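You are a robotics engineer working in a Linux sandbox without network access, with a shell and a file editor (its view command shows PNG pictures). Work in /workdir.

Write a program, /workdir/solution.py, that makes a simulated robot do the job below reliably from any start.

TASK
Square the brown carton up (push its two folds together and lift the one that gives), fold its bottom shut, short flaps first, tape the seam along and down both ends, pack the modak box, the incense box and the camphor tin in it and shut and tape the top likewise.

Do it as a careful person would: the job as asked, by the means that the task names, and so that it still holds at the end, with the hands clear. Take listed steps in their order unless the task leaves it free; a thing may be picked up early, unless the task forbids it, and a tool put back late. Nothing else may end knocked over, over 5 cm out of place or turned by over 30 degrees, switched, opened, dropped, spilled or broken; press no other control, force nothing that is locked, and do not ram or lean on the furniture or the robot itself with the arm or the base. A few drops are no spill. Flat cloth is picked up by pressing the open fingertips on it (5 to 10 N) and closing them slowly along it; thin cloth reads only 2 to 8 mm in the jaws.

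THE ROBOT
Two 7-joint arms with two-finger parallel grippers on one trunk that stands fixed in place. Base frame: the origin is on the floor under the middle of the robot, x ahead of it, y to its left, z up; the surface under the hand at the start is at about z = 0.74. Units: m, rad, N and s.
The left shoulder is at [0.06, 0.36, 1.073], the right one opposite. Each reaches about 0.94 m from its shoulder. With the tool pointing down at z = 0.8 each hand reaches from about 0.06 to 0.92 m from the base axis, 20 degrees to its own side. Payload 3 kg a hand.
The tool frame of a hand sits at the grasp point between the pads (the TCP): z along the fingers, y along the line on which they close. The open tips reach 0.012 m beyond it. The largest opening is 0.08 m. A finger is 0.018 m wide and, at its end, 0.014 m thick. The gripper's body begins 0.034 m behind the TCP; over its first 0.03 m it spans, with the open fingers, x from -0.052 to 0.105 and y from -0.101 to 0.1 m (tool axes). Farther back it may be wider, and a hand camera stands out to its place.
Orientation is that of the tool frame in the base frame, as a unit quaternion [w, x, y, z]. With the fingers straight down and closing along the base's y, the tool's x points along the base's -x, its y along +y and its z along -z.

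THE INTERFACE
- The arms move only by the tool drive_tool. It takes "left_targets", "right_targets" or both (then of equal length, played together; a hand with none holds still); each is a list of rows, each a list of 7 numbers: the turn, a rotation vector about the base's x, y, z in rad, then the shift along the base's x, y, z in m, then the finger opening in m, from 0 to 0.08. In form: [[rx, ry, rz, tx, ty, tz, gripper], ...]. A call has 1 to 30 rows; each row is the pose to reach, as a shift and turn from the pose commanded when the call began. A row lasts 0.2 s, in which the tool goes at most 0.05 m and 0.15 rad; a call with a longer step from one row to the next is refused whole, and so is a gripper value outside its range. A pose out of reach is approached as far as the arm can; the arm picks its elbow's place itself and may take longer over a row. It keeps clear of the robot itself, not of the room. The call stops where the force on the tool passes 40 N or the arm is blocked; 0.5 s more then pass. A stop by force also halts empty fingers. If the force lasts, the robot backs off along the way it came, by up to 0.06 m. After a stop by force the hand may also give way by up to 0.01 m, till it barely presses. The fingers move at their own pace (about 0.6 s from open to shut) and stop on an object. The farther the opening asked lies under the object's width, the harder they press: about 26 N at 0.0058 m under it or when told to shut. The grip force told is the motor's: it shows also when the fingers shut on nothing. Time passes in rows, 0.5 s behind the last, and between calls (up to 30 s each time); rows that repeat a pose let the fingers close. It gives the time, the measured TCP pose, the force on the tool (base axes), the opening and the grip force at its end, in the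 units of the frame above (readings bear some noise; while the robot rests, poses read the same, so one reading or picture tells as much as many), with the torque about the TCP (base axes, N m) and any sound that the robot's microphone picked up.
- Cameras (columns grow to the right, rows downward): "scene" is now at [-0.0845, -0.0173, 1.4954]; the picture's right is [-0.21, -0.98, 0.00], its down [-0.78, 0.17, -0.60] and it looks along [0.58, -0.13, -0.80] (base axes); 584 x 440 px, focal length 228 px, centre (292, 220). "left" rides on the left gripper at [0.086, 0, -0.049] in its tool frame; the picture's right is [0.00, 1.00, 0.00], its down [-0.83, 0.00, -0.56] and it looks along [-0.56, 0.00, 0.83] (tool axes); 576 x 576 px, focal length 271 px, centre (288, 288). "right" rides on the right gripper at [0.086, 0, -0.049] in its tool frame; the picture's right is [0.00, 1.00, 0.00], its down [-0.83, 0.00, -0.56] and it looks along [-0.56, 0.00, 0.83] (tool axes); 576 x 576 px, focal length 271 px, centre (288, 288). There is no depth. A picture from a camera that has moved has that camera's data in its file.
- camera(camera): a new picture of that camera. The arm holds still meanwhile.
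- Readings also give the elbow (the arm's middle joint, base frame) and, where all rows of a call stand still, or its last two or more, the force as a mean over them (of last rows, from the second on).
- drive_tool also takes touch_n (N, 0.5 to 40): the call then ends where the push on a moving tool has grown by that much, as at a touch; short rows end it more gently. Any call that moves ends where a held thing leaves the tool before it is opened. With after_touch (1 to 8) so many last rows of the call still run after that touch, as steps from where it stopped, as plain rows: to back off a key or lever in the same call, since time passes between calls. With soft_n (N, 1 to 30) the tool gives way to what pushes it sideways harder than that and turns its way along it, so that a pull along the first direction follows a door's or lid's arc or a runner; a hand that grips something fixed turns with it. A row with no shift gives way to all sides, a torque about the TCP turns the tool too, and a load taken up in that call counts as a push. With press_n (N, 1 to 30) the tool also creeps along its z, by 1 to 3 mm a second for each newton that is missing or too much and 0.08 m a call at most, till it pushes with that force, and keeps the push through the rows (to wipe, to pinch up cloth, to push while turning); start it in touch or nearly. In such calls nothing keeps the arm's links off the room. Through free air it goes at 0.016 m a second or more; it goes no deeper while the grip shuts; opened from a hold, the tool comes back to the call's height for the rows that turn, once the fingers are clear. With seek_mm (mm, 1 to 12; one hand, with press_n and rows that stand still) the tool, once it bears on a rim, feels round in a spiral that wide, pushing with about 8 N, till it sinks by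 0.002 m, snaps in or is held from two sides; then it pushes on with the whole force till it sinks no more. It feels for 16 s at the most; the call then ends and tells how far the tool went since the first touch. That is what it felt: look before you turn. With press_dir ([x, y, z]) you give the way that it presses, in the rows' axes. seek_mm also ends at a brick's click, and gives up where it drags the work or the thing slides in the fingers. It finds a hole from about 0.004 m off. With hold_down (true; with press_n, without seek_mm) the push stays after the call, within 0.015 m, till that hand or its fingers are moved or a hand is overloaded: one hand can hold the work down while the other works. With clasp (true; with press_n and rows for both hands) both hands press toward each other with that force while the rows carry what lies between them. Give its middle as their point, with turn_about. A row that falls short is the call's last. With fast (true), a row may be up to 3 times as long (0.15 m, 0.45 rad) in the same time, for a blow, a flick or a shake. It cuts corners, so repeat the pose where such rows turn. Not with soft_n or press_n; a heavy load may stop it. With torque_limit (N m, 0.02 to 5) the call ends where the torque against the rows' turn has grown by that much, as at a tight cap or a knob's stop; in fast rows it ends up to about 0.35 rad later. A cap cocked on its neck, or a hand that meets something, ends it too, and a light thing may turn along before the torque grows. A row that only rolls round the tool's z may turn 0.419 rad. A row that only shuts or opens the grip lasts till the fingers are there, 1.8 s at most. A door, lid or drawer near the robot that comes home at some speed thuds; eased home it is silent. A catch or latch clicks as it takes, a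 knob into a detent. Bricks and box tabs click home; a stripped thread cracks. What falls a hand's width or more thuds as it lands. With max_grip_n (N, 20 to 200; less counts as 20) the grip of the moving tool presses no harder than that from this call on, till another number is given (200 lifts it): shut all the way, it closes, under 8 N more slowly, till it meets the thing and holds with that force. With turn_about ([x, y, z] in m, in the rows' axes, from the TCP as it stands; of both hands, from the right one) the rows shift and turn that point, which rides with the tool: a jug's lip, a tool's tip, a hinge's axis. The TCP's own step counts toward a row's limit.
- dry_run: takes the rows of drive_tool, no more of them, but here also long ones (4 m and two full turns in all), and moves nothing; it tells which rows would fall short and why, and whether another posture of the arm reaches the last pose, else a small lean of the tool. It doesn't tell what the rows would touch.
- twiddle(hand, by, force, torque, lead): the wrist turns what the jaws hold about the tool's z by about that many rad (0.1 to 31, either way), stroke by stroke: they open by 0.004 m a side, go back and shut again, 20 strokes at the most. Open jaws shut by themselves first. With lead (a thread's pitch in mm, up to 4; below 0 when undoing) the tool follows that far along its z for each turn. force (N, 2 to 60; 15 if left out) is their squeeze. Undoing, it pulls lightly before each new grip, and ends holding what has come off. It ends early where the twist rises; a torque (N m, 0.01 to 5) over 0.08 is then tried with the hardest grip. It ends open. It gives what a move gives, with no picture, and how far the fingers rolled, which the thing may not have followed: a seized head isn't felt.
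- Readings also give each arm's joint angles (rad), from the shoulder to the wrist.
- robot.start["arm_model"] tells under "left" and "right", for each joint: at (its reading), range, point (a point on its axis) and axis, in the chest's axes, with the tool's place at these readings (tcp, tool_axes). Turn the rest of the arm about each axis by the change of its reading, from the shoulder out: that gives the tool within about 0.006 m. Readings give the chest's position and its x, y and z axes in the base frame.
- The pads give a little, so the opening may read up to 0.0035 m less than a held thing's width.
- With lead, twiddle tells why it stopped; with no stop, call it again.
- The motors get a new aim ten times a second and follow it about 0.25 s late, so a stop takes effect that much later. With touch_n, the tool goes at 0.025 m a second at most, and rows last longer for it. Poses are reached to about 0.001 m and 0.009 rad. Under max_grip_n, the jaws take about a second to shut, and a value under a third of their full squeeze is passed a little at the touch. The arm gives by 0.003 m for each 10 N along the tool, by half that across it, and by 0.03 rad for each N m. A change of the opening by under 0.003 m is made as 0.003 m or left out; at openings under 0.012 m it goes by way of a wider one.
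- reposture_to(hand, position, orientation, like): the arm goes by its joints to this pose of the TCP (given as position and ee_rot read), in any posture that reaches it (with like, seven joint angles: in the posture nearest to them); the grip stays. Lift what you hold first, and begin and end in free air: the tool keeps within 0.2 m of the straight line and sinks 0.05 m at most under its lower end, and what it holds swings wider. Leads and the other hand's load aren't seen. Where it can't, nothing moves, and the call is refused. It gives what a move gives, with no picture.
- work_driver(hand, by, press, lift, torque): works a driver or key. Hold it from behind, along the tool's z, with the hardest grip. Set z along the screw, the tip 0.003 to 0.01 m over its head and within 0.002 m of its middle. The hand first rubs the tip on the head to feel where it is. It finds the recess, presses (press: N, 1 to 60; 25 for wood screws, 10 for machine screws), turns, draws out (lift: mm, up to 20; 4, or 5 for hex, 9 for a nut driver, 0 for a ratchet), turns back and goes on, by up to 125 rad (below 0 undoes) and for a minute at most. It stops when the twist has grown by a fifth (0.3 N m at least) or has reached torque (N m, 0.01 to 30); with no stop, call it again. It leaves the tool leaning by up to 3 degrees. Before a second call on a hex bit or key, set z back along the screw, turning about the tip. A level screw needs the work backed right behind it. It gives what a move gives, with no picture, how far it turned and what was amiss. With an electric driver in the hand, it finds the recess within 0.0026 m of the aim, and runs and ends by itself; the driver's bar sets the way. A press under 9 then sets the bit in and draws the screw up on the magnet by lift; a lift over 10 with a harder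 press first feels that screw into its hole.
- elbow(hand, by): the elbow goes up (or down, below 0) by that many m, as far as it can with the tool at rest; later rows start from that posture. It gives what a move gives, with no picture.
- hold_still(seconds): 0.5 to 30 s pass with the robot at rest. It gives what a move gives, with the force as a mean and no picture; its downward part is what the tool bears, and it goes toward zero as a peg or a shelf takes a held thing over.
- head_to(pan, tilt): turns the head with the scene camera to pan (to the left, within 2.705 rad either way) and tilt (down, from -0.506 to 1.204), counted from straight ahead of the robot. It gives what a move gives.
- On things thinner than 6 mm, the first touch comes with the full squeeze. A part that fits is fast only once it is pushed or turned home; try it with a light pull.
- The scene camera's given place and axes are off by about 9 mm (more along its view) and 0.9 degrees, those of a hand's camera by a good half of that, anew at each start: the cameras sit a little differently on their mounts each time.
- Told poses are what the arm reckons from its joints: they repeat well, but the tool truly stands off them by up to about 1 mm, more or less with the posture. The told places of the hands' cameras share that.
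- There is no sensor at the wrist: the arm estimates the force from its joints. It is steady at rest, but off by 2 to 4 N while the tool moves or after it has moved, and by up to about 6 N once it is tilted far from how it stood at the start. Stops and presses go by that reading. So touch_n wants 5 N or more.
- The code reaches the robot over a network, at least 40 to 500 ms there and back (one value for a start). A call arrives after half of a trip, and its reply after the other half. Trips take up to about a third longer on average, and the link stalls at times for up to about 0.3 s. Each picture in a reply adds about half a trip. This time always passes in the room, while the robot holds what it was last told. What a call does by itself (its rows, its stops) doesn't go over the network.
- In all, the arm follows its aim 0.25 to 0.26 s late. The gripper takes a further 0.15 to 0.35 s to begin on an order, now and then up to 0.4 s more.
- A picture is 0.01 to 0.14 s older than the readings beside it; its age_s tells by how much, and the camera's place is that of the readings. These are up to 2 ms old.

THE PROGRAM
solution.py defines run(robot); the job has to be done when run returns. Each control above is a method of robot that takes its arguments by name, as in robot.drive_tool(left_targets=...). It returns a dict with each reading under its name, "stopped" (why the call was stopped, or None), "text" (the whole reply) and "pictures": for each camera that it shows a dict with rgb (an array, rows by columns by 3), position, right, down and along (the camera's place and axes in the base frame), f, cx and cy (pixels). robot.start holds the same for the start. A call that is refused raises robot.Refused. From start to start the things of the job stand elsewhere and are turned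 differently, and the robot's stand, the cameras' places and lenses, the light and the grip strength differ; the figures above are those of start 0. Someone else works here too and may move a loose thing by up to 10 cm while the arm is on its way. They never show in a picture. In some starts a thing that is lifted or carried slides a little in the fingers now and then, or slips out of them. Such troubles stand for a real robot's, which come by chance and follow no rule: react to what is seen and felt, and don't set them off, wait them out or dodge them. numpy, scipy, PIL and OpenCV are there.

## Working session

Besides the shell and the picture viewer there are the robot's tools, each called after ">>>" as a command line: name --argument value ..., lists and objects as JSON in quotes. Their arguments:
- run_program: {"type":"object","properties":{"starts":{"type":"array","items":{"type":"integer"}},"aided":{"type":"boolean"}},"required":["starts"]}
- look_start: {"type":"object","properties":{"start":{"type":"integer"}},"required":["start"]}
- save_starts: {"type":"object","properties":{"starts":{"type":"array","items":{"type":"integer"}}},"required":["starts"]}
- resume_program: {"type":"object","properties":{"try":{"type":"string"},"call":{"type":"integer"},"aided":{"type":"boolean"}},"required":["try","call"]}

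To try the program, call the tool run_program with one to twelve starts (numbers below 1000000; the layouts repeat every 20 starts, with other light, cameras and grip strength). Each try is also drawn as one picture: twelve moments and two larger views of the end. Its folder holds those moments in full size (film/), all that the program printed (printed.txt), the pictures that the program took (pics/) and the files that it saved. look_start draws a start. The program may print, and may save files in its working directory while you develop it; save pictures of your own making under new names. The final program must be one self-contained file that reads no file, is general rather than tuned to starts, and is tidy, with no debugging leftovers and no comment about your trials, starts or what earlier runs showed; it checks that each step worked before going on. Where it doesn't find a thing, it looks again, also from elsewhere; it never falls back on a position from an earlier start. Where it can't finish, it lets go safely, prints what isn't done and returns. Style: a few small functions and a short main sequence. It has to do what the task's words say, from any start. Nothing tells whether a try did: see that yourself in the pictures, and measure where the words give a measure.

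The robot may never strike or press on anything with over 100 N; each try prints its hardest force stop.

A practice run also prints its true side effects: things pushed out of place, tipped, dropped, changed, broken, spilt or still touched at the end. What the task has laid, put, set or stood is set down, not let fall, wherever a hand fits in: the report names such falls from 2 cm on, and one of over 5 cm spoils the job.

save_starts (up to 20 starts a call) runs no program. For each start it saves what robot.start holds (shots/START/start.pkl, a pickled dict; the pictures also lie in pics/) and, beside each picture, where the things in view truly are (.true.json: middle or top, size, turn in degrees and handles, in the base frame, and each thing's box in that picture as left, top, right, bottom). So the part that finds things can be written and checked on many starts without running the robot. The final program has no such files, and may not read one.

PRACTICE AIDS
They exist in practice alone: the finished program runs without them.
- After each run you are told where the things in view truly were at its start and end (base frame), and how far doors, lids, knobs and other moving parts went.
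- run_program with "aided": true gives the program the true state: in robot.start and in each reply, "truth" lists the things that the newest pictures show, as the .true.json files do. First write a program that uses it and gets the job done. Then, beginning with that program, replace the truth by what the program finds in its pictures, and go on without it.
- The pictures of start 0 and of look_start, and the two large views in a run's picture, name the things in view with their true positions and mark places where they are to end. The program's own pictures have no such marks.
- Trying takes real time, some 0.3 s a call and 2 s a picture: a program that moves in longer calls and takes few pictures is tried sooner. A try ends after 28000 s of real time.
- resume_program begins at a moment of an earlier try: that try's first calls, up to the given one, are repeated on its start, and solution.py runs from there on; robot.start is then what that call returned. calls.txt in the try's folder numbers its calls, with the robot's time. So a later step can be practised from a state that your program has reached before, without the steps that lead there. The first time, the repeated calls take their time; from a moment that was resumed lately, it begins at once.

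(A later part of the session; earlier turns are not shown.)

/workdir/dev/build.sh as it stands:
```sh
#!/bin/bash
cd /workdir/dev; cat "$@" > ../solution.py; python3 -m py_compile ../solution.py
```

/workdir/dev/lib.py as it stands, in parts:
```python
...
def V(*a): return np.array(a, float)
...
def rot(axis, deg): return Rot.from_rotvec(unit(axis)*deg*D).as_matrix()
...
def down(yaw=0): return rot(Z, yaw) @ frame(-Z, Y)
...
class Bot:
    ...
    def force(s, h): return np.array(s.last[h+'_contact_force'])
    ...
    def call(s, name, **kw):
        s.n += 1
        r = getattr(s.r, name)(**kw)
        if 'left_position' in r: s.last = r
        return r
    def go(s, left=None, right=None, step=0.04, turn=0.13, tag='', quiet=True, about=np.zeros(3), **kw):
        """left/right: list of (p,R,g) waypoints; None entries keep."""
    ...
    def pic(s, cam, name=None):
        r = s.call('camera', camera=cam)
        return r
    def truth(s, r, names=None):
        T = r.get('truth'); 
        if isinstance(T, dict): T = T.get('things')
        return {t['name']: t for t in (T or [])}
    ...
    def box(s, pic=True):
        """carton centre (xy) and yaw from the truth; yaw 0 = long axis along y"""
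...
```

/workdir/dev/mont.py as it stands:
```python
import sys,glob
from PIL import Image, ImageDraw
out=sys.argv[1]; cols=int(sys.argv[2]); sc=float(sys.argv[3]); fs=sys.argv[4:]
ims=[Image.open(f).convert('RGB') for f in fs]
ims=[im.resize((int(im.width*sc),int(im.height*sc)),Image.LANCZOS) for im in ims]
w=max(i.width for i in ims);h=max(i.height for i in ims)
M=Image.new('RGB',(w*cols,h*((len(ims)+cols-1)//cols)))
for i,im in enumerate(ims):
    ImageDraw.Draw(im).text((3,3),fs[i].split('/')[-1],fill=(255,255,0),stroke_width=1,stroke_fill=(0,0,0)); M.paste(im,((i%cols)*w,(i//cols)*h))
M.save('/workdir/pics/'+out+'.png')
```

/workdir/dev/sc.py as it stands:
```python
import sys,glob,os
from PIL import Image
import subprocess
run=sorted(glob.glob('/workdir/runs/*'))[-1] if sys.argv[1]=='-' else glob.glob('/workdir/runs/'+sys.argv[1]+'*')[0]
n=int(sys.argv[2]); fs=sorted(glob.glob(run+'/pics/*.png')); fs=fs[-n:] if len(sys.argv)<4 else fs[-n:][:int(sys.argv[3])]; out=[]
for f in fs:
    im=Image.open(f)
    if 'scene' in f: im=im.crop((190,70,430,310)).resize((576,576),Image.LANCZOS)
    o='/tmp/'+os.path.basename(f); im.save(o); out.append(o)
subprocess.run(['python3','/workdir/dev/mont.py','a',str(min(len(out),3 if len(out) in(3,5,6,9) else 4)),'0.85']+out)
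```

>>> resume_program --try "031_start15" --call 148 --aided true

```text
start 15: the program ran to its end; ended at 390 s after 23 calls; force stops 1, the hardest at 53 N; side effects: none; picture: runs/032_start15/film.png
truly, at the start (base frame, m): modak box middle [0.37, 0.11, 0.76], turned -90.0 degrees; brown carton inside top [0.417, -0.13, 0.813], turned -90.0 degrees; incense box middle [0.47, 0.11, 0.755], turned -90.0 degrees; camphor tin middle [0.57, 0.11, 0.757], turned -90.0 degrees; carton leaflet middle [0.76, -0.18, 0.873], turned -90.0 degrees; brown carton back top flap middle [0.543, -0.27, 0.751], turned to 0.0 degrees (shut 90.0, open 0.0); brown carton back wall middle [0.46, -0.27, 0.751], turned to 178.0 degrees (shut 90.0, open 0.0); brown carton front top flap middle [0.543, -0.13, 0.742], turned to 0.0 degrees (shut 90.0, open 0.0); red tape gun middle [0.47, -0.5, 0.769], turned 10.0 degrees; brown carton left top flap middle [0.539, -0.1, 0.748], turned to 0.0 degrees (shut 90.0, open 0.0); brown carton back bottom flap middle [0.376, -0.27, 0.751], turned to 0.0 degrees (shut 90.0, open 0.0); brown carton left wall middle [0.46, -0.1, 0.748], turned to 2.0 degrees (shut 90.0, open 0.0); brown carton front bottom flap middle [0.376, -0.13, 0.742], turned to 0.0 degrees (shut 90.0, open 0.0); brown carton left bottom flap middle [0.38, -0.1, 0.748], turned to 0.0 degrees (shut 90.0, open 0.0)
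truly, at the end (base frame, m): brown carton middle [0.45, -0.158, 0.859], turned -97.0 degrees; modak box middle [0.37, 0.11, 0.76], turned -90.0 degrees; brown carton inside top [0.521, -0.167, 0.901], turned -97.0 degrees; incense box middle [0.47, 0.11, 0.755], turned -90.0 degrees; camphor tin middle [0.57, 0.11, 0.757], turned -90.0 degrees; brown carton right bottom flap middle [0.513, -0.232, 0.903], turned to 89.8 degrees (shut 90.0, open 0.0); brown carton left bottom flap middle [0.53, -0.101, 0.903], turned to 89.8 degrees (shut 90.0, open 0.0); brown carton right wall middle [0.509, -0.268, 0.859], turned to 90.1 degrees (shut 90.0, open 0.0); brown carton left wall middle [0.534, -0.066, 0.859], turned to 90.1 degrees (shut 90.0, open 0.0); brown carton front bottom flap middle [0.485, -0.162, 0.907], turned to 90.2 degrees (shut 90.0, open 0.0); brown carton back bottom flap middle [0.557, -0.171, 0.907], turned to 90.0 degrees (shut 90.0, open 0.0); brown carton right top flap middle [0.509, -0.267, 0.779], turned to 1.1 degrees (shut 90.0, open 0.0); brown carton left top flap middle [0.534, -0.065, 0.779], turned to -1.1 degrees (shut 90.0, open 0.0); brown carton back wall middle [0.593, -0.176, 0.859], turned to 89.9 degrees (shut 90.0, open 0.0); red tape gun middle [0.471, -0.5, 0.769], turned 10.0 degrees; brown carton front top flap middle [0.449, -0.158, 0.775], turned to -1.2 degrees (shut 90.0, open 0.0)
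truly, parts that move: brown carton back top flap turns from 90 (shut) to 0 (open) degrees: 0 at the start, 0 to 0 on the way, 0 at the end; brown carton back wall turns from 90 (shut) to 0 (open) degrees: 178 at the start, 89.9 to 178 on the way, 89.9 at the end; brown carton front top flap turns from 90 (shut) to 0 (open) degrees: 0 at the start, -2.1 to 1.3 on the way, -1.2 at the end; brown carton left top flap turns from 90 (shut) to 0 (open) degrees: 0 at the start, -1.1 to 0 on the way, -1.1 at the end; brown carton back bottom flap turns from 90 (shut) to 0 (open) degrees: 0 at the start, 0 to 90.2 on the way, 90 at the end; brown carton left wall turns from 90 (shut) to 0 (open) degrees: 2 at the start, 2 to 90.1 on the way, 90.1 at the end; brown carton front bottom flap turns from 90 (shut) to 0 (open) degrees: 0 at the start, 0 to 90.3 on the way, 90.2 at the end; brown carton left bottom flap turns from 90 (shut) to 0 (open) degrees: 0 at the start, 0 to 90 on the way, 89.8 at the end
, 0.859] -97.0 90
[ 0.4705 -0.16    0.859 ] -7.055186061096663
near FL [-2. -2.  1.] FR [-2. -0.  0.] [ 1.5  0.6 -0.9  2.2  1.7  1.   0.9] [ 0.2  0.1 -0.3  2.6  1.3  0.8  0.6][0.399, -0.151, 0.859] -97.0 90
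0.002 FL [-2. -0. -0.] FR [-2. -1.  0.] [ 1.5  0.6 -0.9  2.2  1.7  1.   0.9] [ 0.3  0.1 -0.2  2.6  1.3  0.7  0.6][0.399, -0.151, 0.859] -97.0 90
0 FL [-2.  2.  0.] FR [-2. -4. -0.] [ 1.5  0.6 -0.9  2.2  1.7  1.   0.9] [ 0.3  0.1 -0.2  2.6  1.3  0.7  0.6][0.399, -0.152, 0.859] -97.0 90
-0.002 FL [-2.  5.  0.] FR [-2. -7. -0.] [ 1.5  0.6 -0.9  2.2  1.7  1.   0.9] [ 0.3  0.1 -0.2  2.6  1.3  0.7  0.6][0.399, -0.151, 0.859] -97.0 90
up FL [-2.  3.  2.] FR [-3. -0.  1.] [ 1.6  0.5 -1.   2.2  1.5  0.9  1. ] [ 0.3 -0.1 -0.2  2.7  1.1  0.8  0.8][0.399, -0.152, 0.859] -97.0 90
45 FL [-1.  3.  1.] FR [-4. -4. -1.] [ 1.7  0.5 -1.   2.4  2.4  1.  -0.2] [ 0.2 -0.1 -0.3  2.8  1.9  1.  -0.5][0.399, -0.151, 0.859] -97.0 90
90 FL [-2.  3.  2.] FR [-5. -3.  2.] [ 1.4  0.9 -1.   2.3  2.3  2.  -0.9] [ 0.1  0.4 -0.4  2.5  1.5  1.8 -1.3][0.412, -0.153, 0.859] -97.0 90
135 FL [-3.  7.  0.] FR [-3. -5. -1.] [ 1.5  1.2 -1.3  2.   2.   2.1 -1.6] [ 0.2  0.3 -0.4  2.3  1.   1.5 -1.9][0.447, -0.157, 0.859] -97.0 90
180 FL [-3.  0.  1.] FR [-3.  0. -1.] [ 1.9  1.4 -1.5  2.2  2.1  1.7 -2. ] [ 0.4 -0.1 -0.3  2.7  1.1  0.8 -2.3][0.446, -0.157, 0.859] -97.0 90
[20]  t=381.2 stop=stopped in row 4 (right hand): the force on the tool passed its limit at 53 N (the readings are from after the stop); the commanded pose is now the measured one
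    l p=[ 0.4902 -0.0452  0.9059] err=[ 5.6  0.5 71.7] rerr=2.6 F=[-0.3  0.4 -1.5] T=[-0.15, -0.09, 0.18] w=0.0598 g=0.1 q=[ 1.93  1.34 -1.52  2.24  2.09  1.66 -2.02]
    r p=[ 0.4619 -0.2775  0.906 ] err=[ 5.5 -3.2 71.8] rerr=3.2 F=[-1.1  1.1 -0.2] T=[-0.03, -0.1, -0.04] w=0.0598 g=0.1 q=[ 0.36 -0.08 -0.34  2.69  1.17  0.75 -2.43]
    >> stops so far: 3, the hardest at 53 N | stopped in row 4 (right hand): the force on the tool passed its limit at 53 N (the readings are from after the stop); the commanded pose is now the measured one
low FL [-0.  0. -2.] FR [-1.  1. -0.] [ 1.9  1.3 -1.5  2.2  2.1  1.7 -2. ] [ 0.4 -0.1 -0.3  2.7  1.2  0.7 -2.4][0.45, -0.158, 0.859] -98.0 90
down FL [-3.  6.  1.] FR [-2. -6. -0.] [ 1.9  1.4 -1.4  2.2  2.2  1.6 -2. ] [ 0.4  0.2 -0.3  2.6  1.4  0.8 -2.6][0.45, -0.157, 0.859] -97.0 90
free FL [-1. -1.  0.] FR [-2.  1. -1.] [ 1.9  1.3 -1.7  2.3  1.9  1.9 -2. ] [ 0.2 -0.3 -0.4  2.7  0.7  0.9 -2.1][0.45, -0.158, 0.859] -97.0 90
```

```bash
cd /workdir/dev; python sc.py - 6
```

```text
(no output)
```

View /workdir/pics/a.png

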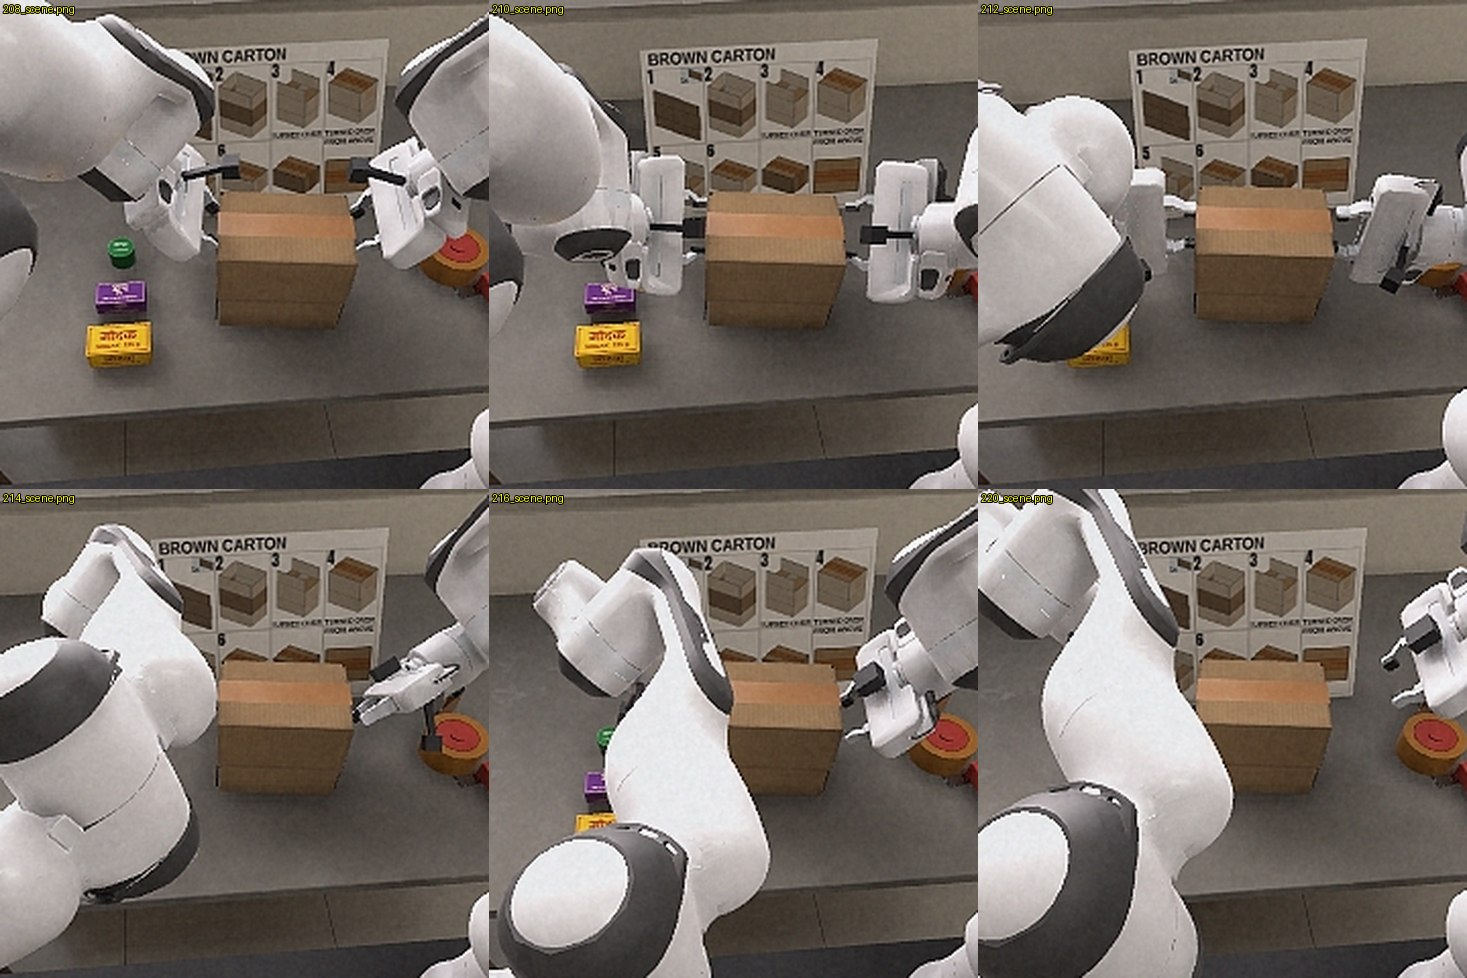

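```bash
cd /workdir/dev; head -3 ../runs/032_start15/printed.txt; sed -n 149,162p ../runs/032_start15/calls.txt; cat > e18.py <<'EOF'
def run(robot):
    b = Bot(robot)
    def rep(t): print(t, 'FL', (Q.T@b.force('left')).round(0),'FR', (Q.T@b.force('right')).round(0),end=''); T=b.truth(b.last); t=T.get('brown carton',{}); print(t.get('centre'),t.get('yaw'),t.get('tilt'))
    c=V(.4705,-.16); Q=rot(Z,-7)
    def H(sg,rho,z,d):
        tau=50*np.cos(rho*D); R=Q@rot(Y,-rho)@rot(X,-sg*(90-tau))@down(sg*90)
        return V(c[0],c[1],z)+Q@V(0,sg*(.1033+d+.008*abs(np.sin(tau*D))),0)-R@V(0,0,.012),R,.06
    def to(L,**k): return b.go(left=[H(1,*a) for a in L],right=[H(-1,*a) for a in L],**k)
    b.pic('scene'); d=-.006
    to([(0,.832,d)],step=.005); rep(d)
    for z in(.836,.845,.86,.9): to([(0,z,d)],step=.01); rep(z)
    b.pic('scene')
    for r in(45,90,135,180):
        to([(a,.9,d) for a in np.linspace(r-45,r,7)[1:]],step=.015); b.pic('scene'); rep(r)
    to([(180,.825,d)],step=.012); rep('low')
    to([(180,.814,d)],step=.004); rep('down')
    to([(180,.814,.004),(180,.83,.02),(180,.98,.06)],step=.02); b.pic('scene'); rep('free')
EOF
./build.sh lib.py e18.py
```

```text
press FL [-3. -0.  9.] FR [-1. -0.  0.] [ 1.6  0.6 -0.7  1.9  0.5  0.9  0.1] [ 0.  -0.5 -0.5  2.4 -0.2  1.2 -0.3][0.359, -0.12, 0.859] -123.0 90
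drag FL [-7. -2.  9.] FR [-1.  1.  0.] [ 1.6  0.7 -0.8  1.7  0.6  1.   0.6] [ 0.  -0.5 -0.5  2.4 -0.2  1.2 -0.3][0.4, -0.152, 0.859] -97.0 90
[ 0.4705 -0.16    0.859 ] -7.055186061096663
149 343.9 s drive_tool
150 346.4 s drive_tool
151 349.2 s drive_tool
152 352.3 s drive_tool
153 352.7 s camera
154 357.4 s drive_tool
155 359.1 s drive_tool
156 360.2 s drive_tool
157 361.4 s drive_tool
158 363.3 s drive_tool
159 363.7 s camera
160 367.2 s drive_tool
161 367.6 s camera
162 371.1 s drive_tool
```

>>> resume_program --try "032_start15" --call 155 --aided true

```text
start 15: the program ran to its end; ended at 387 s after 19 calls; force stops 5, the hardest at 52 N; side effects: prasad carton right is still touched; prasad carton left is still touched; picture: runs/033_start15/film.png
truly, at the start (base frame, m): modak box middle [0.37, 0.11, 0.76], turned -90.0 degrees; brown carton inside top [0.417, -0.13, 0.813], turned -90.0 degrees; incense box middle [0.47, 0.11, 0.755], turned -90.0 degrees; camphor tin middle [0.57, 0.11, 0.757], turned -90.0 degrees; carton leaflet middle [0.76, -0.18, 0.873], turned -90.0 degrees; brown carton back top flap middle [0.543, -0.27, 0.751], turned to 0.0 degrees (shut 90.0, open 0.0); brown carton back wall middle [0.46, -0.27, 0.751], turned to 178.0 degrees (shut 90.0, open 0.0); brown carton front top flap middle [0.543, -0.13, 0.742], turned to 0.0 degrees (shut 90.0, open 0.0); red tape gun middle [0.47, -0.5, 0.769], turned 10.0 degrees; brown carton left top flap middle [0.539, -0.1, 0.748], turned to 0.0 degrees (shut 90.0, open 0.0); brown carton back bottom flap middle [0.376, -0.27, 0.751], turned to 0.0 degrees (shut 90.0, open 0.0); brown carton left wall middle [0.46, -0.1, 0.748], turned to 2.0 degrees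 (shut 90.0, open 0.0); brown carton front bottom flap middle [0.376, -0.13, 0.742], turned to 0.0 degrees (shut 90.0, open 0.0); brown carton left bottom flap middle [0.38, -0.1, 0.748], turned to 0.0 degrees (shut 90.0, open 0.0)
truly, at the end (base frame, m): brown carton middle [0.452, -0.158, 0.859], turned -97.0 degrees; modak box middle [0.37, 0.11, 0.76], turned -90.0 degrees; brown carton inside top [0.523, -0.166, 0.901], turned -97.0 degrees; brown carton left wall middle [0.535, -0.065, 0.859], turned to 90.1 degrees (shut 90.0, open 0.0); brown carton right wall middle [0.512, -0.267, 0.859], turned to 90.1 degrees (shut 90.0, open 0.0); brown carton right bottom flap middle [0.515, -0.232, 0.903], turned to 89.8 degrees (shut 90.0, open 0.0); brown carton left bottom flap middle [0.531, -0.1, 0.903], turned to 89.8 degrees (shut 90.0, open 0.0); brown carton front bottom flap middle [0.487, -0.162, 0.907], turned to 90.2 degrees (shut 90.0, open 0.0); brown carton left top flap middle [0.535, -0.064, 0.779], turned to -1.1 degrees (shut 90.0, open 0.0); brown carton right top flap middle [0.511, -0.266, 0.779], turned to 1.1 degrees (shut 90.0, open 0.0); brown carton back bottom flap middle [0.559, -0.17, 0.907], turned to 90.0 degrees (shut 90.0, open 0.0); brown carton back wall middle [0.594, -0.174, 0.859], turned to 89.9 degrees (shut 90.0, open 0.0); brown carton front top flap middle [0.451, -0.158, 0.775], turned to -0.8 degrees (shut 90.0, open 0.0); brown carton back top flap middle [0.594, -0.174, 0.775], turned to 1.4 degrees (shut 90.0, open 0.0); red tape gun middle [0.471, -0.5, 0.769], turned 10.0 degrees; carton leaflet middle [0.76, -0.18, 0.873], turned -90.0 degrees
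truly, parts that move: brown carton back top flap turns from 90 (shut) to 0 (open) degrees: 0 at the start, 0 to 4.1 on the way, 1.4 at the end; brown carton back wall turns from 90 (shut) to 0 (open) degrees: 178 at the start, 89.9 to 178 on the way, 89.9 at the end; brown carton front top flap turns from 90 (shut) to 0 (open) degrees: 0 at the start, -1.9 to 1.3 on the way, -0.8 at the end; brown carton left top flap turns from 90 (shut) to 0 (open) degrees: 0 at the start, -1.1 to 0 on the way, -1.1 at the end; brown carton back bottom flap turns from 90 (shut) to 0 (open) degrees: 0 at the start, 0 to 90.2 on the way, 90 at the end; brown carton left wall turns from 90 (shut) to 0 (open) degrees: 2 at the start, 2 to 90.1 on the way, 90.1 at the end; brown carton front bottom flap turns from 90 (shut) to 0 (open) degrees: 0 at the start, 0 to 90.3 on the way, 90.2 at the end; brown carton left bottom flap turns from 90 (shut) to 0 (open) degrees: 0 at the start, 0 to 90 on the way, 89.8 at the end
FR [ -3. -15.  -3.][0.442, -0.156, 0.859] -97.0 90
180 FL [ 1. 14. -2.] FR [ -2. -13.   3.][0.442, -0.157, 0.859] -96.0 89
[16]  t=383.2 stop=stopped in row 3 (right hand): the force on the tool passed its limit at 52 N (the readings are from after the stop); the commanded pose is now the measured one
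    l p=[ 0.4878 -0.0457  0.9082] err=[ 3.8  4.  74. ] rerr=2.3 F=[-2.7  2.5  7.2] T=[-0.09, -0.25, 0.21] w=0.0595 g=0.1 q=[ 1.9   1.1  -1.44  2.22  1.94  1.48 -2.09]
    r p=[ 0.4608 -0.2721  0.9107] err=[ 3.8 -1.8 76.5] rerr=1.4 F=[-2.3  0.2  3.8] T=[0.03, -0.17, -0.18] w=0.0598 g=0.1 q=[ 0.3  -0.07 -0.28  2.67  1.1   0.8  -2.35]
    >> stops so far: 5, the hardest at 52 N | stopped in row 3 (right hand): the force on the tool passed its limit at 52 N (the readings are from after the stop); the commanded pose is now the measured one
low FL [-3.  2.  7.] FR [-2. -0.  4.][0.443, -0.156, 0.859] -97.0 90
[17]  t=385.3 stop=stopped in row 6 (right hand): the force on the tool passed its limit at 42 N (the readings are from after the stop); the commanded pose is now the measured one
    l p=[ 0.4914 -0.0451  0.9059] err=[ 7.4  4.6 82.7] rerr=4.5 F=[-1.3  1.5  6. ] T=[0.0, -0.33, 0.41] w=0.0598 g=0.8 q=[ 1.9   1.1  -1.43  2.23  1.98  1.46 -2.12]
    r p=[ 0.4641 -0.2747  0.9064] err=[ 7.1 -4.4 83.2] rerr=3.5 F=[-2.9 -1.   5.4] T=[0.02, -0.18, -0.04] w=0.0598 g=0.1 q=[ 0.3  -0.06 -0.28  2.68  1.18  0.77 -2.44]
    >> stops so far: 6, the hardest at 52 N | stopped in row 6 (right hand): the force on the tool passed its limit at 42 N (the readings are from after the stop); the commanded pose is now the measured one
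down FL [-1.  1.  6.] FR [-3. -1.  5.][0.447, -0.157, 0.859] -97.0 90
[18]  t=386.6 stop=stopped in row 3 (right hand): the force on the tool passed its limit at 45 N (the readings are from after the stop); the commanded pose is now the measured one
    l p=[ 0.4954 -0.0439  0.8997] err=[  3.3 -59.7 -89.5] rerr=5.4 F=[-0.6  2.9  0. ] T=[-0.14, -0.03, 0.42] w=0.0598 g=0.1 q=[ 1.89  1.1  -1.41  2.23  2.    1.45 -2.14]
    r p=[ 0.4684 -0.278   0.904 ] err=[ 19.5  57.8 -85.2] rerr=4.6 F=[-2.4 -1.   3. ] T=[-0.15, -0.19, -0.11] w=0.0595 g=0.2 q=[ 0.29 -0.05 -0.28  2.67  1.21  0.77 -2.48]
    >> stops so far: 7, the hardest at 52 N | stopped in row 3 (right hand): the force on the tool passed its limit at 45 N (the readings are from after the stop); the commanded pose is now the measured one
free FL [-1.  3.  0.] FR [-2. -1.  3.][0.452, -0.158, 0.859] -97.0 90
```

```bash
cd /workdir/dev; head -14 ../runs/033_start15/printed.txt | cut -c1-220
```

```text
-0.006 FL [-2. 15.  1.] FR [ -3. -14.  -0.][0.399, -0.15, 0.859] -97.0 90
0.836 FL [-2. 15.  0.] FR [ -3. -16.  -0.][0.399, -0.15, 0.859] -97.0 90
0.845 FL [-0. 15.  0.] FR [ -3. -14.  -0.][0.399, -0.151, 0.859] -97.0 90
0.86 FL [-2. 14.  0.] FR [ -3. -13.  -1.][0.399, -0.151, 0.859] -97.0 90
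0.9 FL [-2.  7.  1.] FR [-2. -6.  1.][0.4, -0.151, 0.859] -97.0 90
[8]  t=369.3 stop=stopped in row 8 (right hand): the force on the tool passed its limit at 42 N (the readings are from after the stop); the commanded pose is now the measured one
    l p=[ 0.4832 -0.0452  0.9231] err=[ 4.   3.3 18.2] rerr=24.6 F=[-0.1  4.   5.7] T=[0.04, 0.25, 0.09] w=0.0595 g=0.1 q=[ 1.65  0.39 -0.96  2.3   1.94  0.73  0.44]
    r p=[ 0.454  -0.2771  0.92  ] err=[ 2.  -6.8 15.1] rerr=24.7 F=[-5.2 -3.6  3.5] T=[0.01, -0.07, 0.12] w=0.0598 g=0.1 q=[ 0.27 -0.17 -0.24  2.79  1.55  0.69  0.19]
    >> stops so far: 3, the hardest at 43 N | stopped in row 8 (right hand): the force on the tool passed its limit at 42 N (the readings are from after the stop); the commanded pose is now the measured one
45 FL [-1.  4.  6.] FR [-5. -4.  3.][0.402, -0.151, 0.859] -97.0 90
[10]  t=371.5 stop=stopped in row 4 (left hand): the force on the tool passed its limit at 42 N (the readings are from after the stop); the commanded pose is now the measured one
    l p=[ 0.4854 -0.0442  0.9253] err=[ 1.6  7.3 25.3] rerr=67.4 F=[-2.   2.8 -1.5] T=[0.04, -0.14, 0.33] w=0.0567 g=0.4 q=[ 1.64  0.39 -0.98  2.34  2.16  0.83  0.1 ]
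    r p=[ 0.4529 -0.2776  0.9128] err=[-4.3 -9.1 12.8] rerr=67.5 F=[-2.  -5.1 -1.2] T=[-0.08, 0.01, 0.25] w=0.0598 g=0.2 q=[ 0.25 -0.13 -0.28  2.81  1.73  0.81 -0.18]
    >> stops so far: 4, the hardest at 43 N | stopped in row 4 (left hand): the force on the tool passed its limit at 42 N (the readings are from after the stop); the commanded pose is now the measured one
```

```bash
cd /workdir/dev; head -8 e18.py > e19.py; cat >> e19.py <<'EOF'
    b.pic('scene'); d=-.006
    to([(0,.832,d)],step=.005); rep(d); b.pic('left')
    to([(0,.86,d)],step=.04); rep('fast')
    b.call('hold_still',seconds=.5); rep('')
    to([(0,.84,d)],step=.04); rep('fast down')
    b.call('hold_still',seconds=.5); rep('')
    c=c+V(.02,0)
    to([(0,.84,d)],step=.01); rep('side')
    to([(0,.84,0)],step=.01); rep('loose')
    to([(0,.84,0),(0,.84,0),(0,.86,0)],step=.005,clasp=True,press_n=12); rep('clasp'); print(b.last['text'][-300:]); b.pic('right')
EOF
./build.sh lib.py e19.py
```

```text
(no output)
```

>>> resume_program --try "032_start15" --call 155 --aided true

```text
start 15: the program ran to its end; ended at 372 s after 11 calls; force stops 0; side effects: prasad carton right is still touched; prasad carton left is still touched; picture: runs/034_start15/film.png
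truly, at the start (base frame, m): modak box middle [0.37, 0.11, 0.76], turned -90.0 degrees; brown carton inside top [0.417, -0.13, 0.813], turned -90.0 degrees; incense box middle [0.47, 0.11, 0.755], turned -90.0 degrees; camphor tin middle [0.57, 0.11, 0.757], turned -90.0 degrees; carton leaflet middle [0.76, -0.18, 0.873], turned -90.0 degrees; brown carton back top flap middle [0.543, -0.27, 0.751], turned to 0.0 degrees (shut 90.0, open 0.0); brown carton back wall middle [0.46, -0.27, 0.751], turned to 178.0 degrees (shut 90.0, open 0.0); brown carton front top flap middle [0.543, -0.13, 0.742], turned to 0.0 degrees (shut 90.0, open 0.0); red tape gun middle [0.47, -0.5, 0.769], turned 10.0 degrees; brown carton left top flap middle [0.539, -0.1, 0.748], turned to 0.0 degrees (shut 90.0, open 0.0); brown carton back bottom flap middle [0.376, -0.27, 0.751], turned to 0.0 degrees (shut 90.0, open 0.0); brown carton left wall middle [0.46, -0.1, 0.748], turned to 2.0 degrees (shut 90.0, open 0.0); brown carton front bottom flap middle [0.376, -0.13, 0.742], turned to 0.0 degrees (shut 90.0, open 0.0); brown carton left bottom flap middle [0.38, -0.1, 0.748], turned to 0.0 degrees (shut 90.0, open 0.0)
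truly, at the end (base frame, m): brown carton middle [0.4, -0.148, 0.859], turned -97.0 degrees; modak box middle [0.37, 0.11, 0.76], turned -90.0 degrees; brown carton inside top [0.471, -0.157, 0.901], turned -97.0 degrees; incense box middle [0.47, 0.11, 0.755], turned -90.0 degrees; camphor tin middle [0.57, 0.11, 0.757], turned -90.0 degrees; brown carton left wall middle [0.484, -0.056, 0.859], turned to 90.1 degrees (shut 90.0, open 0.0); brown carton right wall middle [0.458, -0.258, 0.859], turned to 90.1 degrees (shut 90.0, open 0.0); brown carton left bottom flap middle [0.48, -0.092, 0.903], turned to 89.9 degrees (shut 90.0, open 0.0); brown carton right bottom flap middle [0.463, -0.223, 0.903], turned to 89.9 degrees (shut 90.0, open 0.0); brown carton back bottom flap middle [0.507, -0.162, 0.907], turned to 90.1 degrees (shut 90.0, open 0.0); brown carton back wall middle [0.542, -0.166, 0.859], turned to 89.9 degrees (shut 90.0, open 0.0); brown carton front bottom flap middle [0.435, -0.153, 0.907], turned to 90.2 degrees (shut 90.0, open 0.0); brown carton front top flap middle [0.399, -0.148, 0.775], turned to -0.9 degrees (shut 90.0, open 0.0); red tape gun middle [0.471, -0.5, 0.769], turned 10.0 degrees; carton leaflet middle [0.76, -0.18, 0.873], turned -90.0 degrees
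truly, parts that move: brown carton back top flap turns from 90 (shut) to 0 (open) degrees: 0 at the start, 0 to 0 on the way, 0 at the end; brown carton back wall turns from 90 (shut) to 0 (open) degrees: 178 at the start, 89.9 to 178 on the way, 89.9 at the end; brown carton front top flap turns from 90 (shut) to 0 (open) degrees: 0 at the start, -1 to 0 on the way, -0.9 at the end; brown carton left top flap turns from 90 (shut) to 0 (open) degrees: 0 at the start, 0 to 0 on the way, 0 at the end; brown carton back bottom flap turns from 90 (shut) to 0 (open) degrees: 0 at the start, 0 to 90.2 on the way, 90.1 at the end; brown carton left wall turns from 90 (shut) to 0 (open) degrees: 2 at the start, 2 to 90.1 on the way, 90.1 at the end; brown carton front bottom flap turns from 90 (shut) to 0 (open) degrees: 0 at the start, 0 to 90.3 on the way, 90.2 at the end; brown carton left bottom flap turns from 90 (shut) to 0 (open) degrees: 0 at the start, 0 to 90 on the way, 89.9 at the end
-0.006 FL [-2. 14.  0.] FR [ -3. -15.  -0.][0.399, -0.151, 0.859] -97.0 90
fast FL [-2. 14. -0.] FR [ -3. -13.  -1.][0.399, -0.15, 0.859] -97.0 90
 FL [-2. 14. -1.] FR [ -4. -13.  -1.][0.399, -0.15, 0.859] -97.0 90
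fast down FL [-2. 13.  1.] FR [ -1. -13.  -2.][0.399, -0.151, 0.859] -97.0 90
 FL [-2. 14.  1.] FR [ -1. -13.  -2.][0.399, -0.151, 0.859] -97.0 90
side FL [-2. 13.  1.] FR [ -4. -13.  -1.][0.4, -0.148, 0.859] -97.0 90
loose FL [-0.  2.  1.] FR [-4. -2. -1.][0.4, -0.148, 0.859] -97.0 90
clasp FL [-1. 14. -1.] FR [ -2. -12.   0.][0.4, -0.148, 0.859] -97.0 90

left joints allow a turn about the tool's z of: [4.538, -1.047]
right joints allow a turn about the tool's z of: [1.396, -4.189]
chest position: [-0.0, 0.0001, 1.073]
chest axes: [[1.0, 0.0, 0.0], [0.0, 1.0, 0.0], [0.0, 0.0, 1.0]]
head pan, tilt: [-0.072, 0.937]
stops so far: 2, the hardest at 43 N
```

```bash
cd /workdir/dev; python sc.py - 3
```

```text
(no output)
```

View /workdir/pics/a.png

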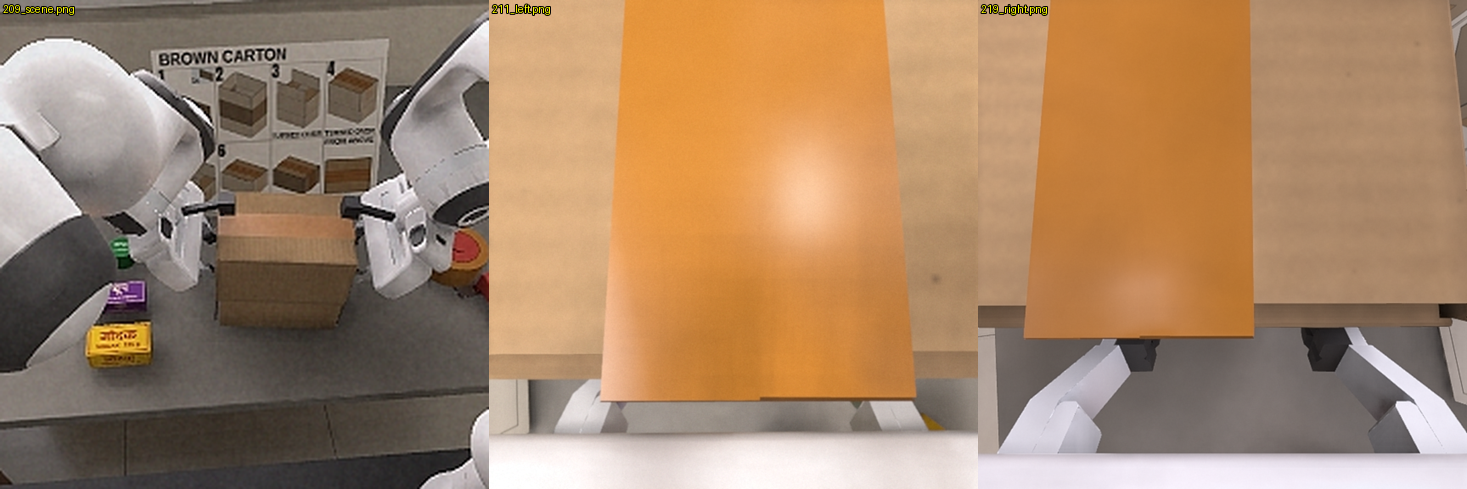

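```bash
cd /workdir/dev; head -3 e18.py > e19.py; cat >> e19.py <<'EOF'
    Q=rot(Z,-7)
    def H(sg,tau,z,d,x=0,g=.06):
        R=Q@rot(X,-sg*(90-tau))@down(sg*90)
        return V(c[0],c[1],z)+Q@V(x,sg*(.1033+d+.009*abs(np.sin(tau*D))),0)-R@V(0,0,.012),R,g
    def to(L,**k): return b.go(left=[H(1,*a) for a in L],right=[H(-1,*a) for a in L],**k)
    for tau,z,g in((50,.85,.0),(50,.85,.08),(25,.85,.06),(0,.87,.06),(70,.89,.06),(89,.895,.06)):
        c,yaw=b.box(); Q=rot(Z,yaw)
        to([(tau,z,.015,0,g)]); to([(tau,z,-.003,0,g)],step=.008); rep((tau,z,g))
        to([(tau,z+.005,-.003,-.01,g)],step=.005); rep('   moved')
        to([(tau,z,-.003,-.01,g),(tau,z,.015,0,g)],step=.01)
EOF
./build.sh lib.py e19.py
```

```text
(no output)
```

>>> resume_program --try "032_start15" --call 155 --aided true

```text
start 15: the program ran to its end; ended at 403 s after 30 calls; force stops 0; side effects: none; picture: runs/035_start15/film.png
truly, at the start (base frame, m): modak box middle [0.37, 0.11, 0.76], turned -90.0 degrees; brown carton inside top [0.417, -0.13, 0.813], turned -90.0 degrees; incense box middle [0.47, 0.11, 0.755], turned -90.0 degrees; camphor tin middle [0.57, 0.11, 0.757], turned -90.0 degrees; carton leaflet middle [0.76, -0.18, 0.873], turned -90.0 degrees; brown carton back top flap middle [0.543, -0.27, 0.751], turned to 0.0 degrees (shut 90.0, open 0.0); brown carton back wall middle [0.46, -0.27, 0.751], turned to 178.0 degrees (shut 90.0, open 0.0); brown carton front top flap middle [0.543, -0.13, 0.742], turned to 0.0 degrees (shut 90.0, open 0.0); red tape gun middle [0.47, -0.5, 0.769], turned 10.0 degrees; brown carton left top flap middle [0.539, -0.1, 0.748], turned to 0.0 degrees (shut 90.0, open 0.0); brown carton back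 bottom flap middle [0.376, -0.27, 0.751], turned to 0.0 degrees (shut 90.0, open 0.0); brown carton left wall middle [0.46, -0.1, 0.748], turned to 2.0 degrees (shut 90.0, open 0.0); brown carton front bottom flap middle [0.376, -0.13, 0.742], turned to 0.0 degrees (shut 90.0, open 0.0); brown carton left bottom flap middle [0.38, -0.1, 0.748], turned to 0.0 degrees (shut 90.0, open 0.0)
truly, at the end (base frame, m): brown carton middle [0.381, -0.148, 0.859], turned -98.0 degrees; modak box middle [0.37, 0.11, 0.76], turned -90.0 degrees; brown carton inside top [0.452, -0.158, 0.901], turned -98.0 degrees; incense box middle [0.47, 0.11, 0.755], turned -90.0 degrees; brown carton left wall middle [0.467, -0.057, 0.859], turned to 90.1 degrees (shut 90.0, open 0.0); brown carton right wall middle [0.438, -0.259, 0.859], turned to 90.1 degrees (shut 90.0, open 0.0); brown carton left bottom flap middle [0.462, -0.092, 0.903], turned to 89.9 degrees (shut 90.0, open 0.0); brown carton right bottom flap middle [0.443, -0.223, 0.903], turned to 89.9 degrees (shut 90.0, open 0.0); brown carton back bottom flap middle [0.488, -0.163, 0.907], turned to 90.1 degrees (shut 90.0, open 0.0); brown carton front bottom flap middle [0.417, -0.153, 0.907], turned to 90.2 degrees (shut 90.0, open 0.0); brown carton back wall middle [0.524, -0.168, 0.859], turned to 89.9 degrees (shut 90.0, open 0.0); brown carton front top flap middle [0.381, -0.148, 0.775], turned to -0.3 degrees (shut 90.0, open 0.0); red tape gun middle [0.471, -0.5, 0.769], turned 10.0 degrees; carton leaflet middle [0.76, -0.18, 0.873], turned -90.0 degrees
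truly, parts that move: brown carton back top flap turns from 90 (shut) to 0 (open) degrees: 0 at the start, 0 to 0 on the way, 0 at the end; brown carton back wall turns from 90 (shut) to 0 (open) degrees: 178 at the start, 89.9 to 178 on the way, 89.9 at the end; brown carton front top flap turns from 90 (shut) to 0 (open) degrees: 0 at the start, -1 to 0 on the way, -0.3 at the end; brown carton left top flap turns from 90 (shut) to 0 (open) degrees: 0 at the start, 0 to 0 on the way, 0 at the end; brown carton back bottom flap turns from 90 (shut) to 0 (open) degrees: 0 at the start, 0 to 90.2 on the way, 90.1 at the end; brown carton left wall turns from 90 (shut) to 0 (open) degrees: 2 at the start, 2 to 90.1 on the way, 90.1 at the end; brown carton front bottom flap turns from 90 (shut) to 0 (open) degrees: 0 at the start, 0 to 90.3 on the way, 90.2 at the end; brown carton left bottom flap turns from 90 (shut) to 0 (open) degrees: 0 at the start, 0 to 90 on the way, 89.9 at the end
(50, 0.85, 0.0) FL [-1.  6. -0.] FR [-4. -7. -1.][0.399, -0.151, 0.859] -97.0 90
   moved FL [-1.  8.  1.] FR [-3. -6. -1.][0.399, -0.151, 0.859] -97.0 90
(50, 0.85, 0.08) FL [-2.  7. -0.] FR [-3. -8.  0.][0.399, -0.151, 0.859] -97.0 90
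   moved FL [-1.  8. -0.] FR [-2. -8.  0.][0.399, -0.151, 0.859] -97.0 90
(25, 0.85, 0.06) FL [-1.  6.  0.] FR [-3. -5. -3.][0.399, -0.151, 0.859] -98.0 90
   moved FL [-2.  5. -0.] FR [-5. -6. -2.][0.399, -0.151, 0.859] -98.0 90
(0, 0.87, 0.06) FL [-2.  5.  0.] FR [-5. -6.  0.][0.399, -0.151, 0.859] -98.0 90
   moved FL [-3.  4. -0.] FR [-3. -4. -2.][0.39, -0.149, 0.863] -98.0 90
(70, 0.89, 0.06) FL [-2.  8.  1.] FR [-1. -6.  0.][0.39, -0.149, 0.859] -98.0 90
   moved FL [-1.  8. -0.] FR [-1. -7.  1.][0.39, -0.149, 0.859] -98.0 90
(89, 0.895, 0.06) FL [-2.  9.  3.] FR [-1. -9.  0.][0.391, -0.149, 0.859] -98.0 90
   moved FL [-2.  7.  0.] FR [-1. -9. -1.][0.381, -0.147, 0.863] -98.0 90
```

```bash
cd /workdir/dev; head -2 e18.py > e19.py; cat >> e19.py <<'EOF'
    def H(sg,tau,z,d,x=0,g=.06,side=0):
        if side: R=Q@rot(X,-sg*(90-tau))@down(0); e=.014*np.sin(tau*D)
        else: R=Q@rot(X,-sg*(90-tau))@down(sg*90); e=.0105*np.sin(tau*D)
        return V(c[0],c[1],z)+Q@V(x,sg*(.1033+d+e),0)-R@V(0,0,.0107),R,g
    def to(L,**k): return b.go(left=[H(1,*a) for a in L],right=[H(-1,*a) for a in L],**k)
    for i,(tau,z,g,side) in enumerate(((20,.87,.06,0),(15,.87,.06,0),(10,.87,.06,0),(5,.87,.06,0),(78,.89,.06,0),(84,.89,.06,0),(60,.89,0,1),(45,.89,0,1),(25,.89,0,1),(10,.89,0,1))):
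        c,yaw=b.box(); Q=rot(Z,yaw); x=.01*(-1)**i
        if i==6: to([(70,.97,.05,0,g,0),(70,.97,.05,0,g,1)])
        to([(tau,z,.02,0,g,side)]); to([(tau,z,-.003,0,g,side)],step=.008); f=b.force('left')
        to([(tau,z+.006,-.003,x,g,side)],step=.005); t=b.truth(b.last)['brown carton inside']['top']; print(tau,side,f.round(0),V(*t)-V(c[0],c[1],.901))
        to([(tau,z,-.003,x,g,side),(tau,z,.02,0,g,side)],step=.01)
EOF
./build.sh lib.py e19.py
```

```text
(no output)
```

>>> resume_program --try "032_start15" --call 155 --aided true

```text
start 15: the program ran to its end; ended at 434 s after 51 calls; force stops 0; side effects: none; picture: runs/036_start15/film.png
truly, at the start (base frame, m): modak box middle [0.37, 0.11, 0.76], turned -90.0 degrees; brown carton inside top [0.417, -0.13, 0.813], turned -90.0 degrees; incense box middle [0.47, 0.11, 0.755], turned -90.0 degrees; camphor tin middle [0.57, 0.11, 0.757], turned -90.0 degrees; carton leaflet middle [0.76, -0.18, 0.873], turned -90.0 degrees; brown carton back top flap middle [0.543, -0.27, 0.751], turned to 0.0 degrees (shut 90.0, open 0.0); brown carton back wall middle [0.46, -0.27, 0.751], turned to 178.0 degrees (shut 90.0, open 0.0); brown carton front top flap middle [0.543, -0.13, 0.742], turned to 0.0 degrees (shut 90.0, open 0.0); red tape gun middle [0.47, -0.5, 0.769], turned 10.0 degrees; brown carton left top flap middle [0.539, -0.1, 0.748], turned to 0.0 degrees (shut 90.0, open 0.0); brown carton back bottom flap middle [0.376, -0.27, 0.751], turned to 0.0 degrees (shut 90.0, open 0.0); brown carton left wall middle [0.46, -0.1, 0.748], turned to 2.0 degrees (shut 90.0, open 0.0); brown carton front bottom flap middle [0.376, -0.13, 0.742], turned to 0.0 degrees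 (shut 90.0, open 0.0); brown carton left bottom flap middle [0.38, -0.1, 0.748], turned to 0.0 degrees (shut 90.0, open 0.0)
truly, at the end (base frame, m): brown carton middle [0.391, -0.152, 0.859], turned -98.0 degrees; modak box middle [0.37, 0.11, 0.76], turned -90.0 degrees; brown carton inside top [0.463, -0.162, 0.901], turned -98.0 degrees; incense box middle [0.47, 0.11, 0.755], turned -90.0 degrees; brown carton right wall middle [0.449, -0.262, 0.859], turned to 90.1 degrees (shut 90.0, open 0.0); brown carton left wall middle [0.477, -0.061, 0.859], turned to 90.1 degrees (shut 90.0, open 0.0); brown carton right bottom flap middle [0.453, -0.227, 0.903], turned to 89.8 degrees (shut 90.0, open 0.0); brown carton left bottom flap middle [0.472, -0.096, 0.903], turned to 89.8 degrees (shut 90.0, open 0.0); brown carton right top flap middle [0.448, -0.262, 0.779], turned to 1.1 degrees (shut 90.0, open 0.0); brown carton back bottom flap middle [0.498, -0.166, 0.907], turned to 90.0 degrees (shut 90.0, open 0.0); brown carton front bottom flap middle [0.427, -0.157, 0.907], turned to 90.2 degrees (shut 90.0, open 0.0); brown carton front top flap middle [0.391, -0.152, 0.775], turned to -0.3 degrees (shut 90.0, open 0.0); red tape gun middle [0.471, -0.5, 0.769], turned 10.0 degrees; carton leaflet middle [0.76, -0.18, 0.873], turned -90.0 degrees
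truly, parts that move: brown carton back top flap turns from 90 (shut) to 0 (open) degrees: 0 at the start, 0 to 0 on the way, 0 at the end; brown carton back wall turns from 90 (shut) to 0 (open) degrees: 178 at the start, 178 to 178 on the way, 178 at the end; brown carton front top flap turns from 90 (shut) to 0 (open) degrees: 0 at the start, -1 to 0 on the way, -0.3 at the end; brown carton left top flap turns from 90 (shut) to 0 (open) degrees: 0 at the start, 0 to 0 on the way, 0 at the end; brown carton back bottom flap turns from 90 (shut) to 0 (open) degrees: 0 at the start, 0 to 90.2 on the way, 90 at the end; brown carton left wall turns from 90 (shut) to 0 (open) degrees: 2 at the start, 2 to 90.1 on the way, 90.1 at the end; brown carton front bottom flap turns from 90 (shut) to 0 (open) degrees: 0 at the start, 0 to 90.3 on the way, 90.2 at the end; brown carton left bottom flap turns from 90 (shut) to 0 (open) degrees: 0 at the start, 0 to 90 on the way, 89.8 at the end
20 0 [-0.  8.  0.] [0.0005 0.     0.    ]
15 0 [-1.  8. -1.] [-0.0085  0.001   0.006 ]
10 0 [-0.  7. -0.] [ 0.01  -0.001  0.006]
5 0 [-0.  8.  3.] [-0.0085  0.001   0.006 ]
78 0 [-2.  6.  0.] [0. 0. 0.]
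84 0 [-1.  4. -0.] [-0.0005 -0.0005  0.    ]
60 1 [-0.  8. -1.] [ 0.01  -0.002  0.006]
45 1 [-1.  7. -0.] [-0.01    0.0005  0.006 ]
25 1 [-1.  7.  0.] [ 0.0105 -0.002   0.006 ]
10 1 [-1.  6.  1.] [-0.0105  0.001   0.006 ]
```

```bash
cd /workdir/dev; head -3 e18.py > e20.py; cat >> e20.py <<'EOF'
    c=V(.4705,-.16); Q=rot(Z,-7)
    def H(sg,rho,tau,z,d,g):
        R=Q@rot(Y,-rho)@rot(X,-sg*(90-tau))@down(sg*90)
        return V(c[0],c[1],z)+Q@V(0,sg*(.1033+d+.0105*abs(np.sin(tau*D))),0)-R@V(0,0,.0107),R,g
    def to(L,**k): return b.go(left=[H(1,r,tl,z,d,.06) for r,tl,tr,z,d in L],right=[H(-1,0,tr,z,d,0.) for r,tl,tr,z,d in L],about=V(0,0,.0107),**k)
    b.pic('scene'); d=-.004; z=.823; zz=.91
    to([(0,12,25,z,.015)]); to([(0,12,25,z,d)],step=.005); rep('grip')
    Q=rot(Z,3); to([(0,12,25,zz,d)],step=.015); rep('up'); b.pic('scene')
    for r in(45,90,135,180):
        to([(a,12*np.cos(a*D),25,zz,d) for a in np.linspace(r-45,r,7)[1:]],step=.015); rep(r)
        if r==90: b.pic('scene')
    to([(180,-12,11,zz,d)]); rep('swap'); to([(180,-50,11,zz,d)]); rep('swap'); b.pic('scene')
    to([(180,-50,11,.84,d)],step=.012); rep('low')
    to([(180,-50,11,.827,d)],step=.004); rep('down'); b.pic('scene')
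    to([(180,-50,11,.827,.004),(180,-50,20,.84,.03),(180,-50,45,.98,.08)],step=.02); b.pic('scene'); rep('free')
EOF
./build.sh lib.py e20.py
```

```text
(no output)
```

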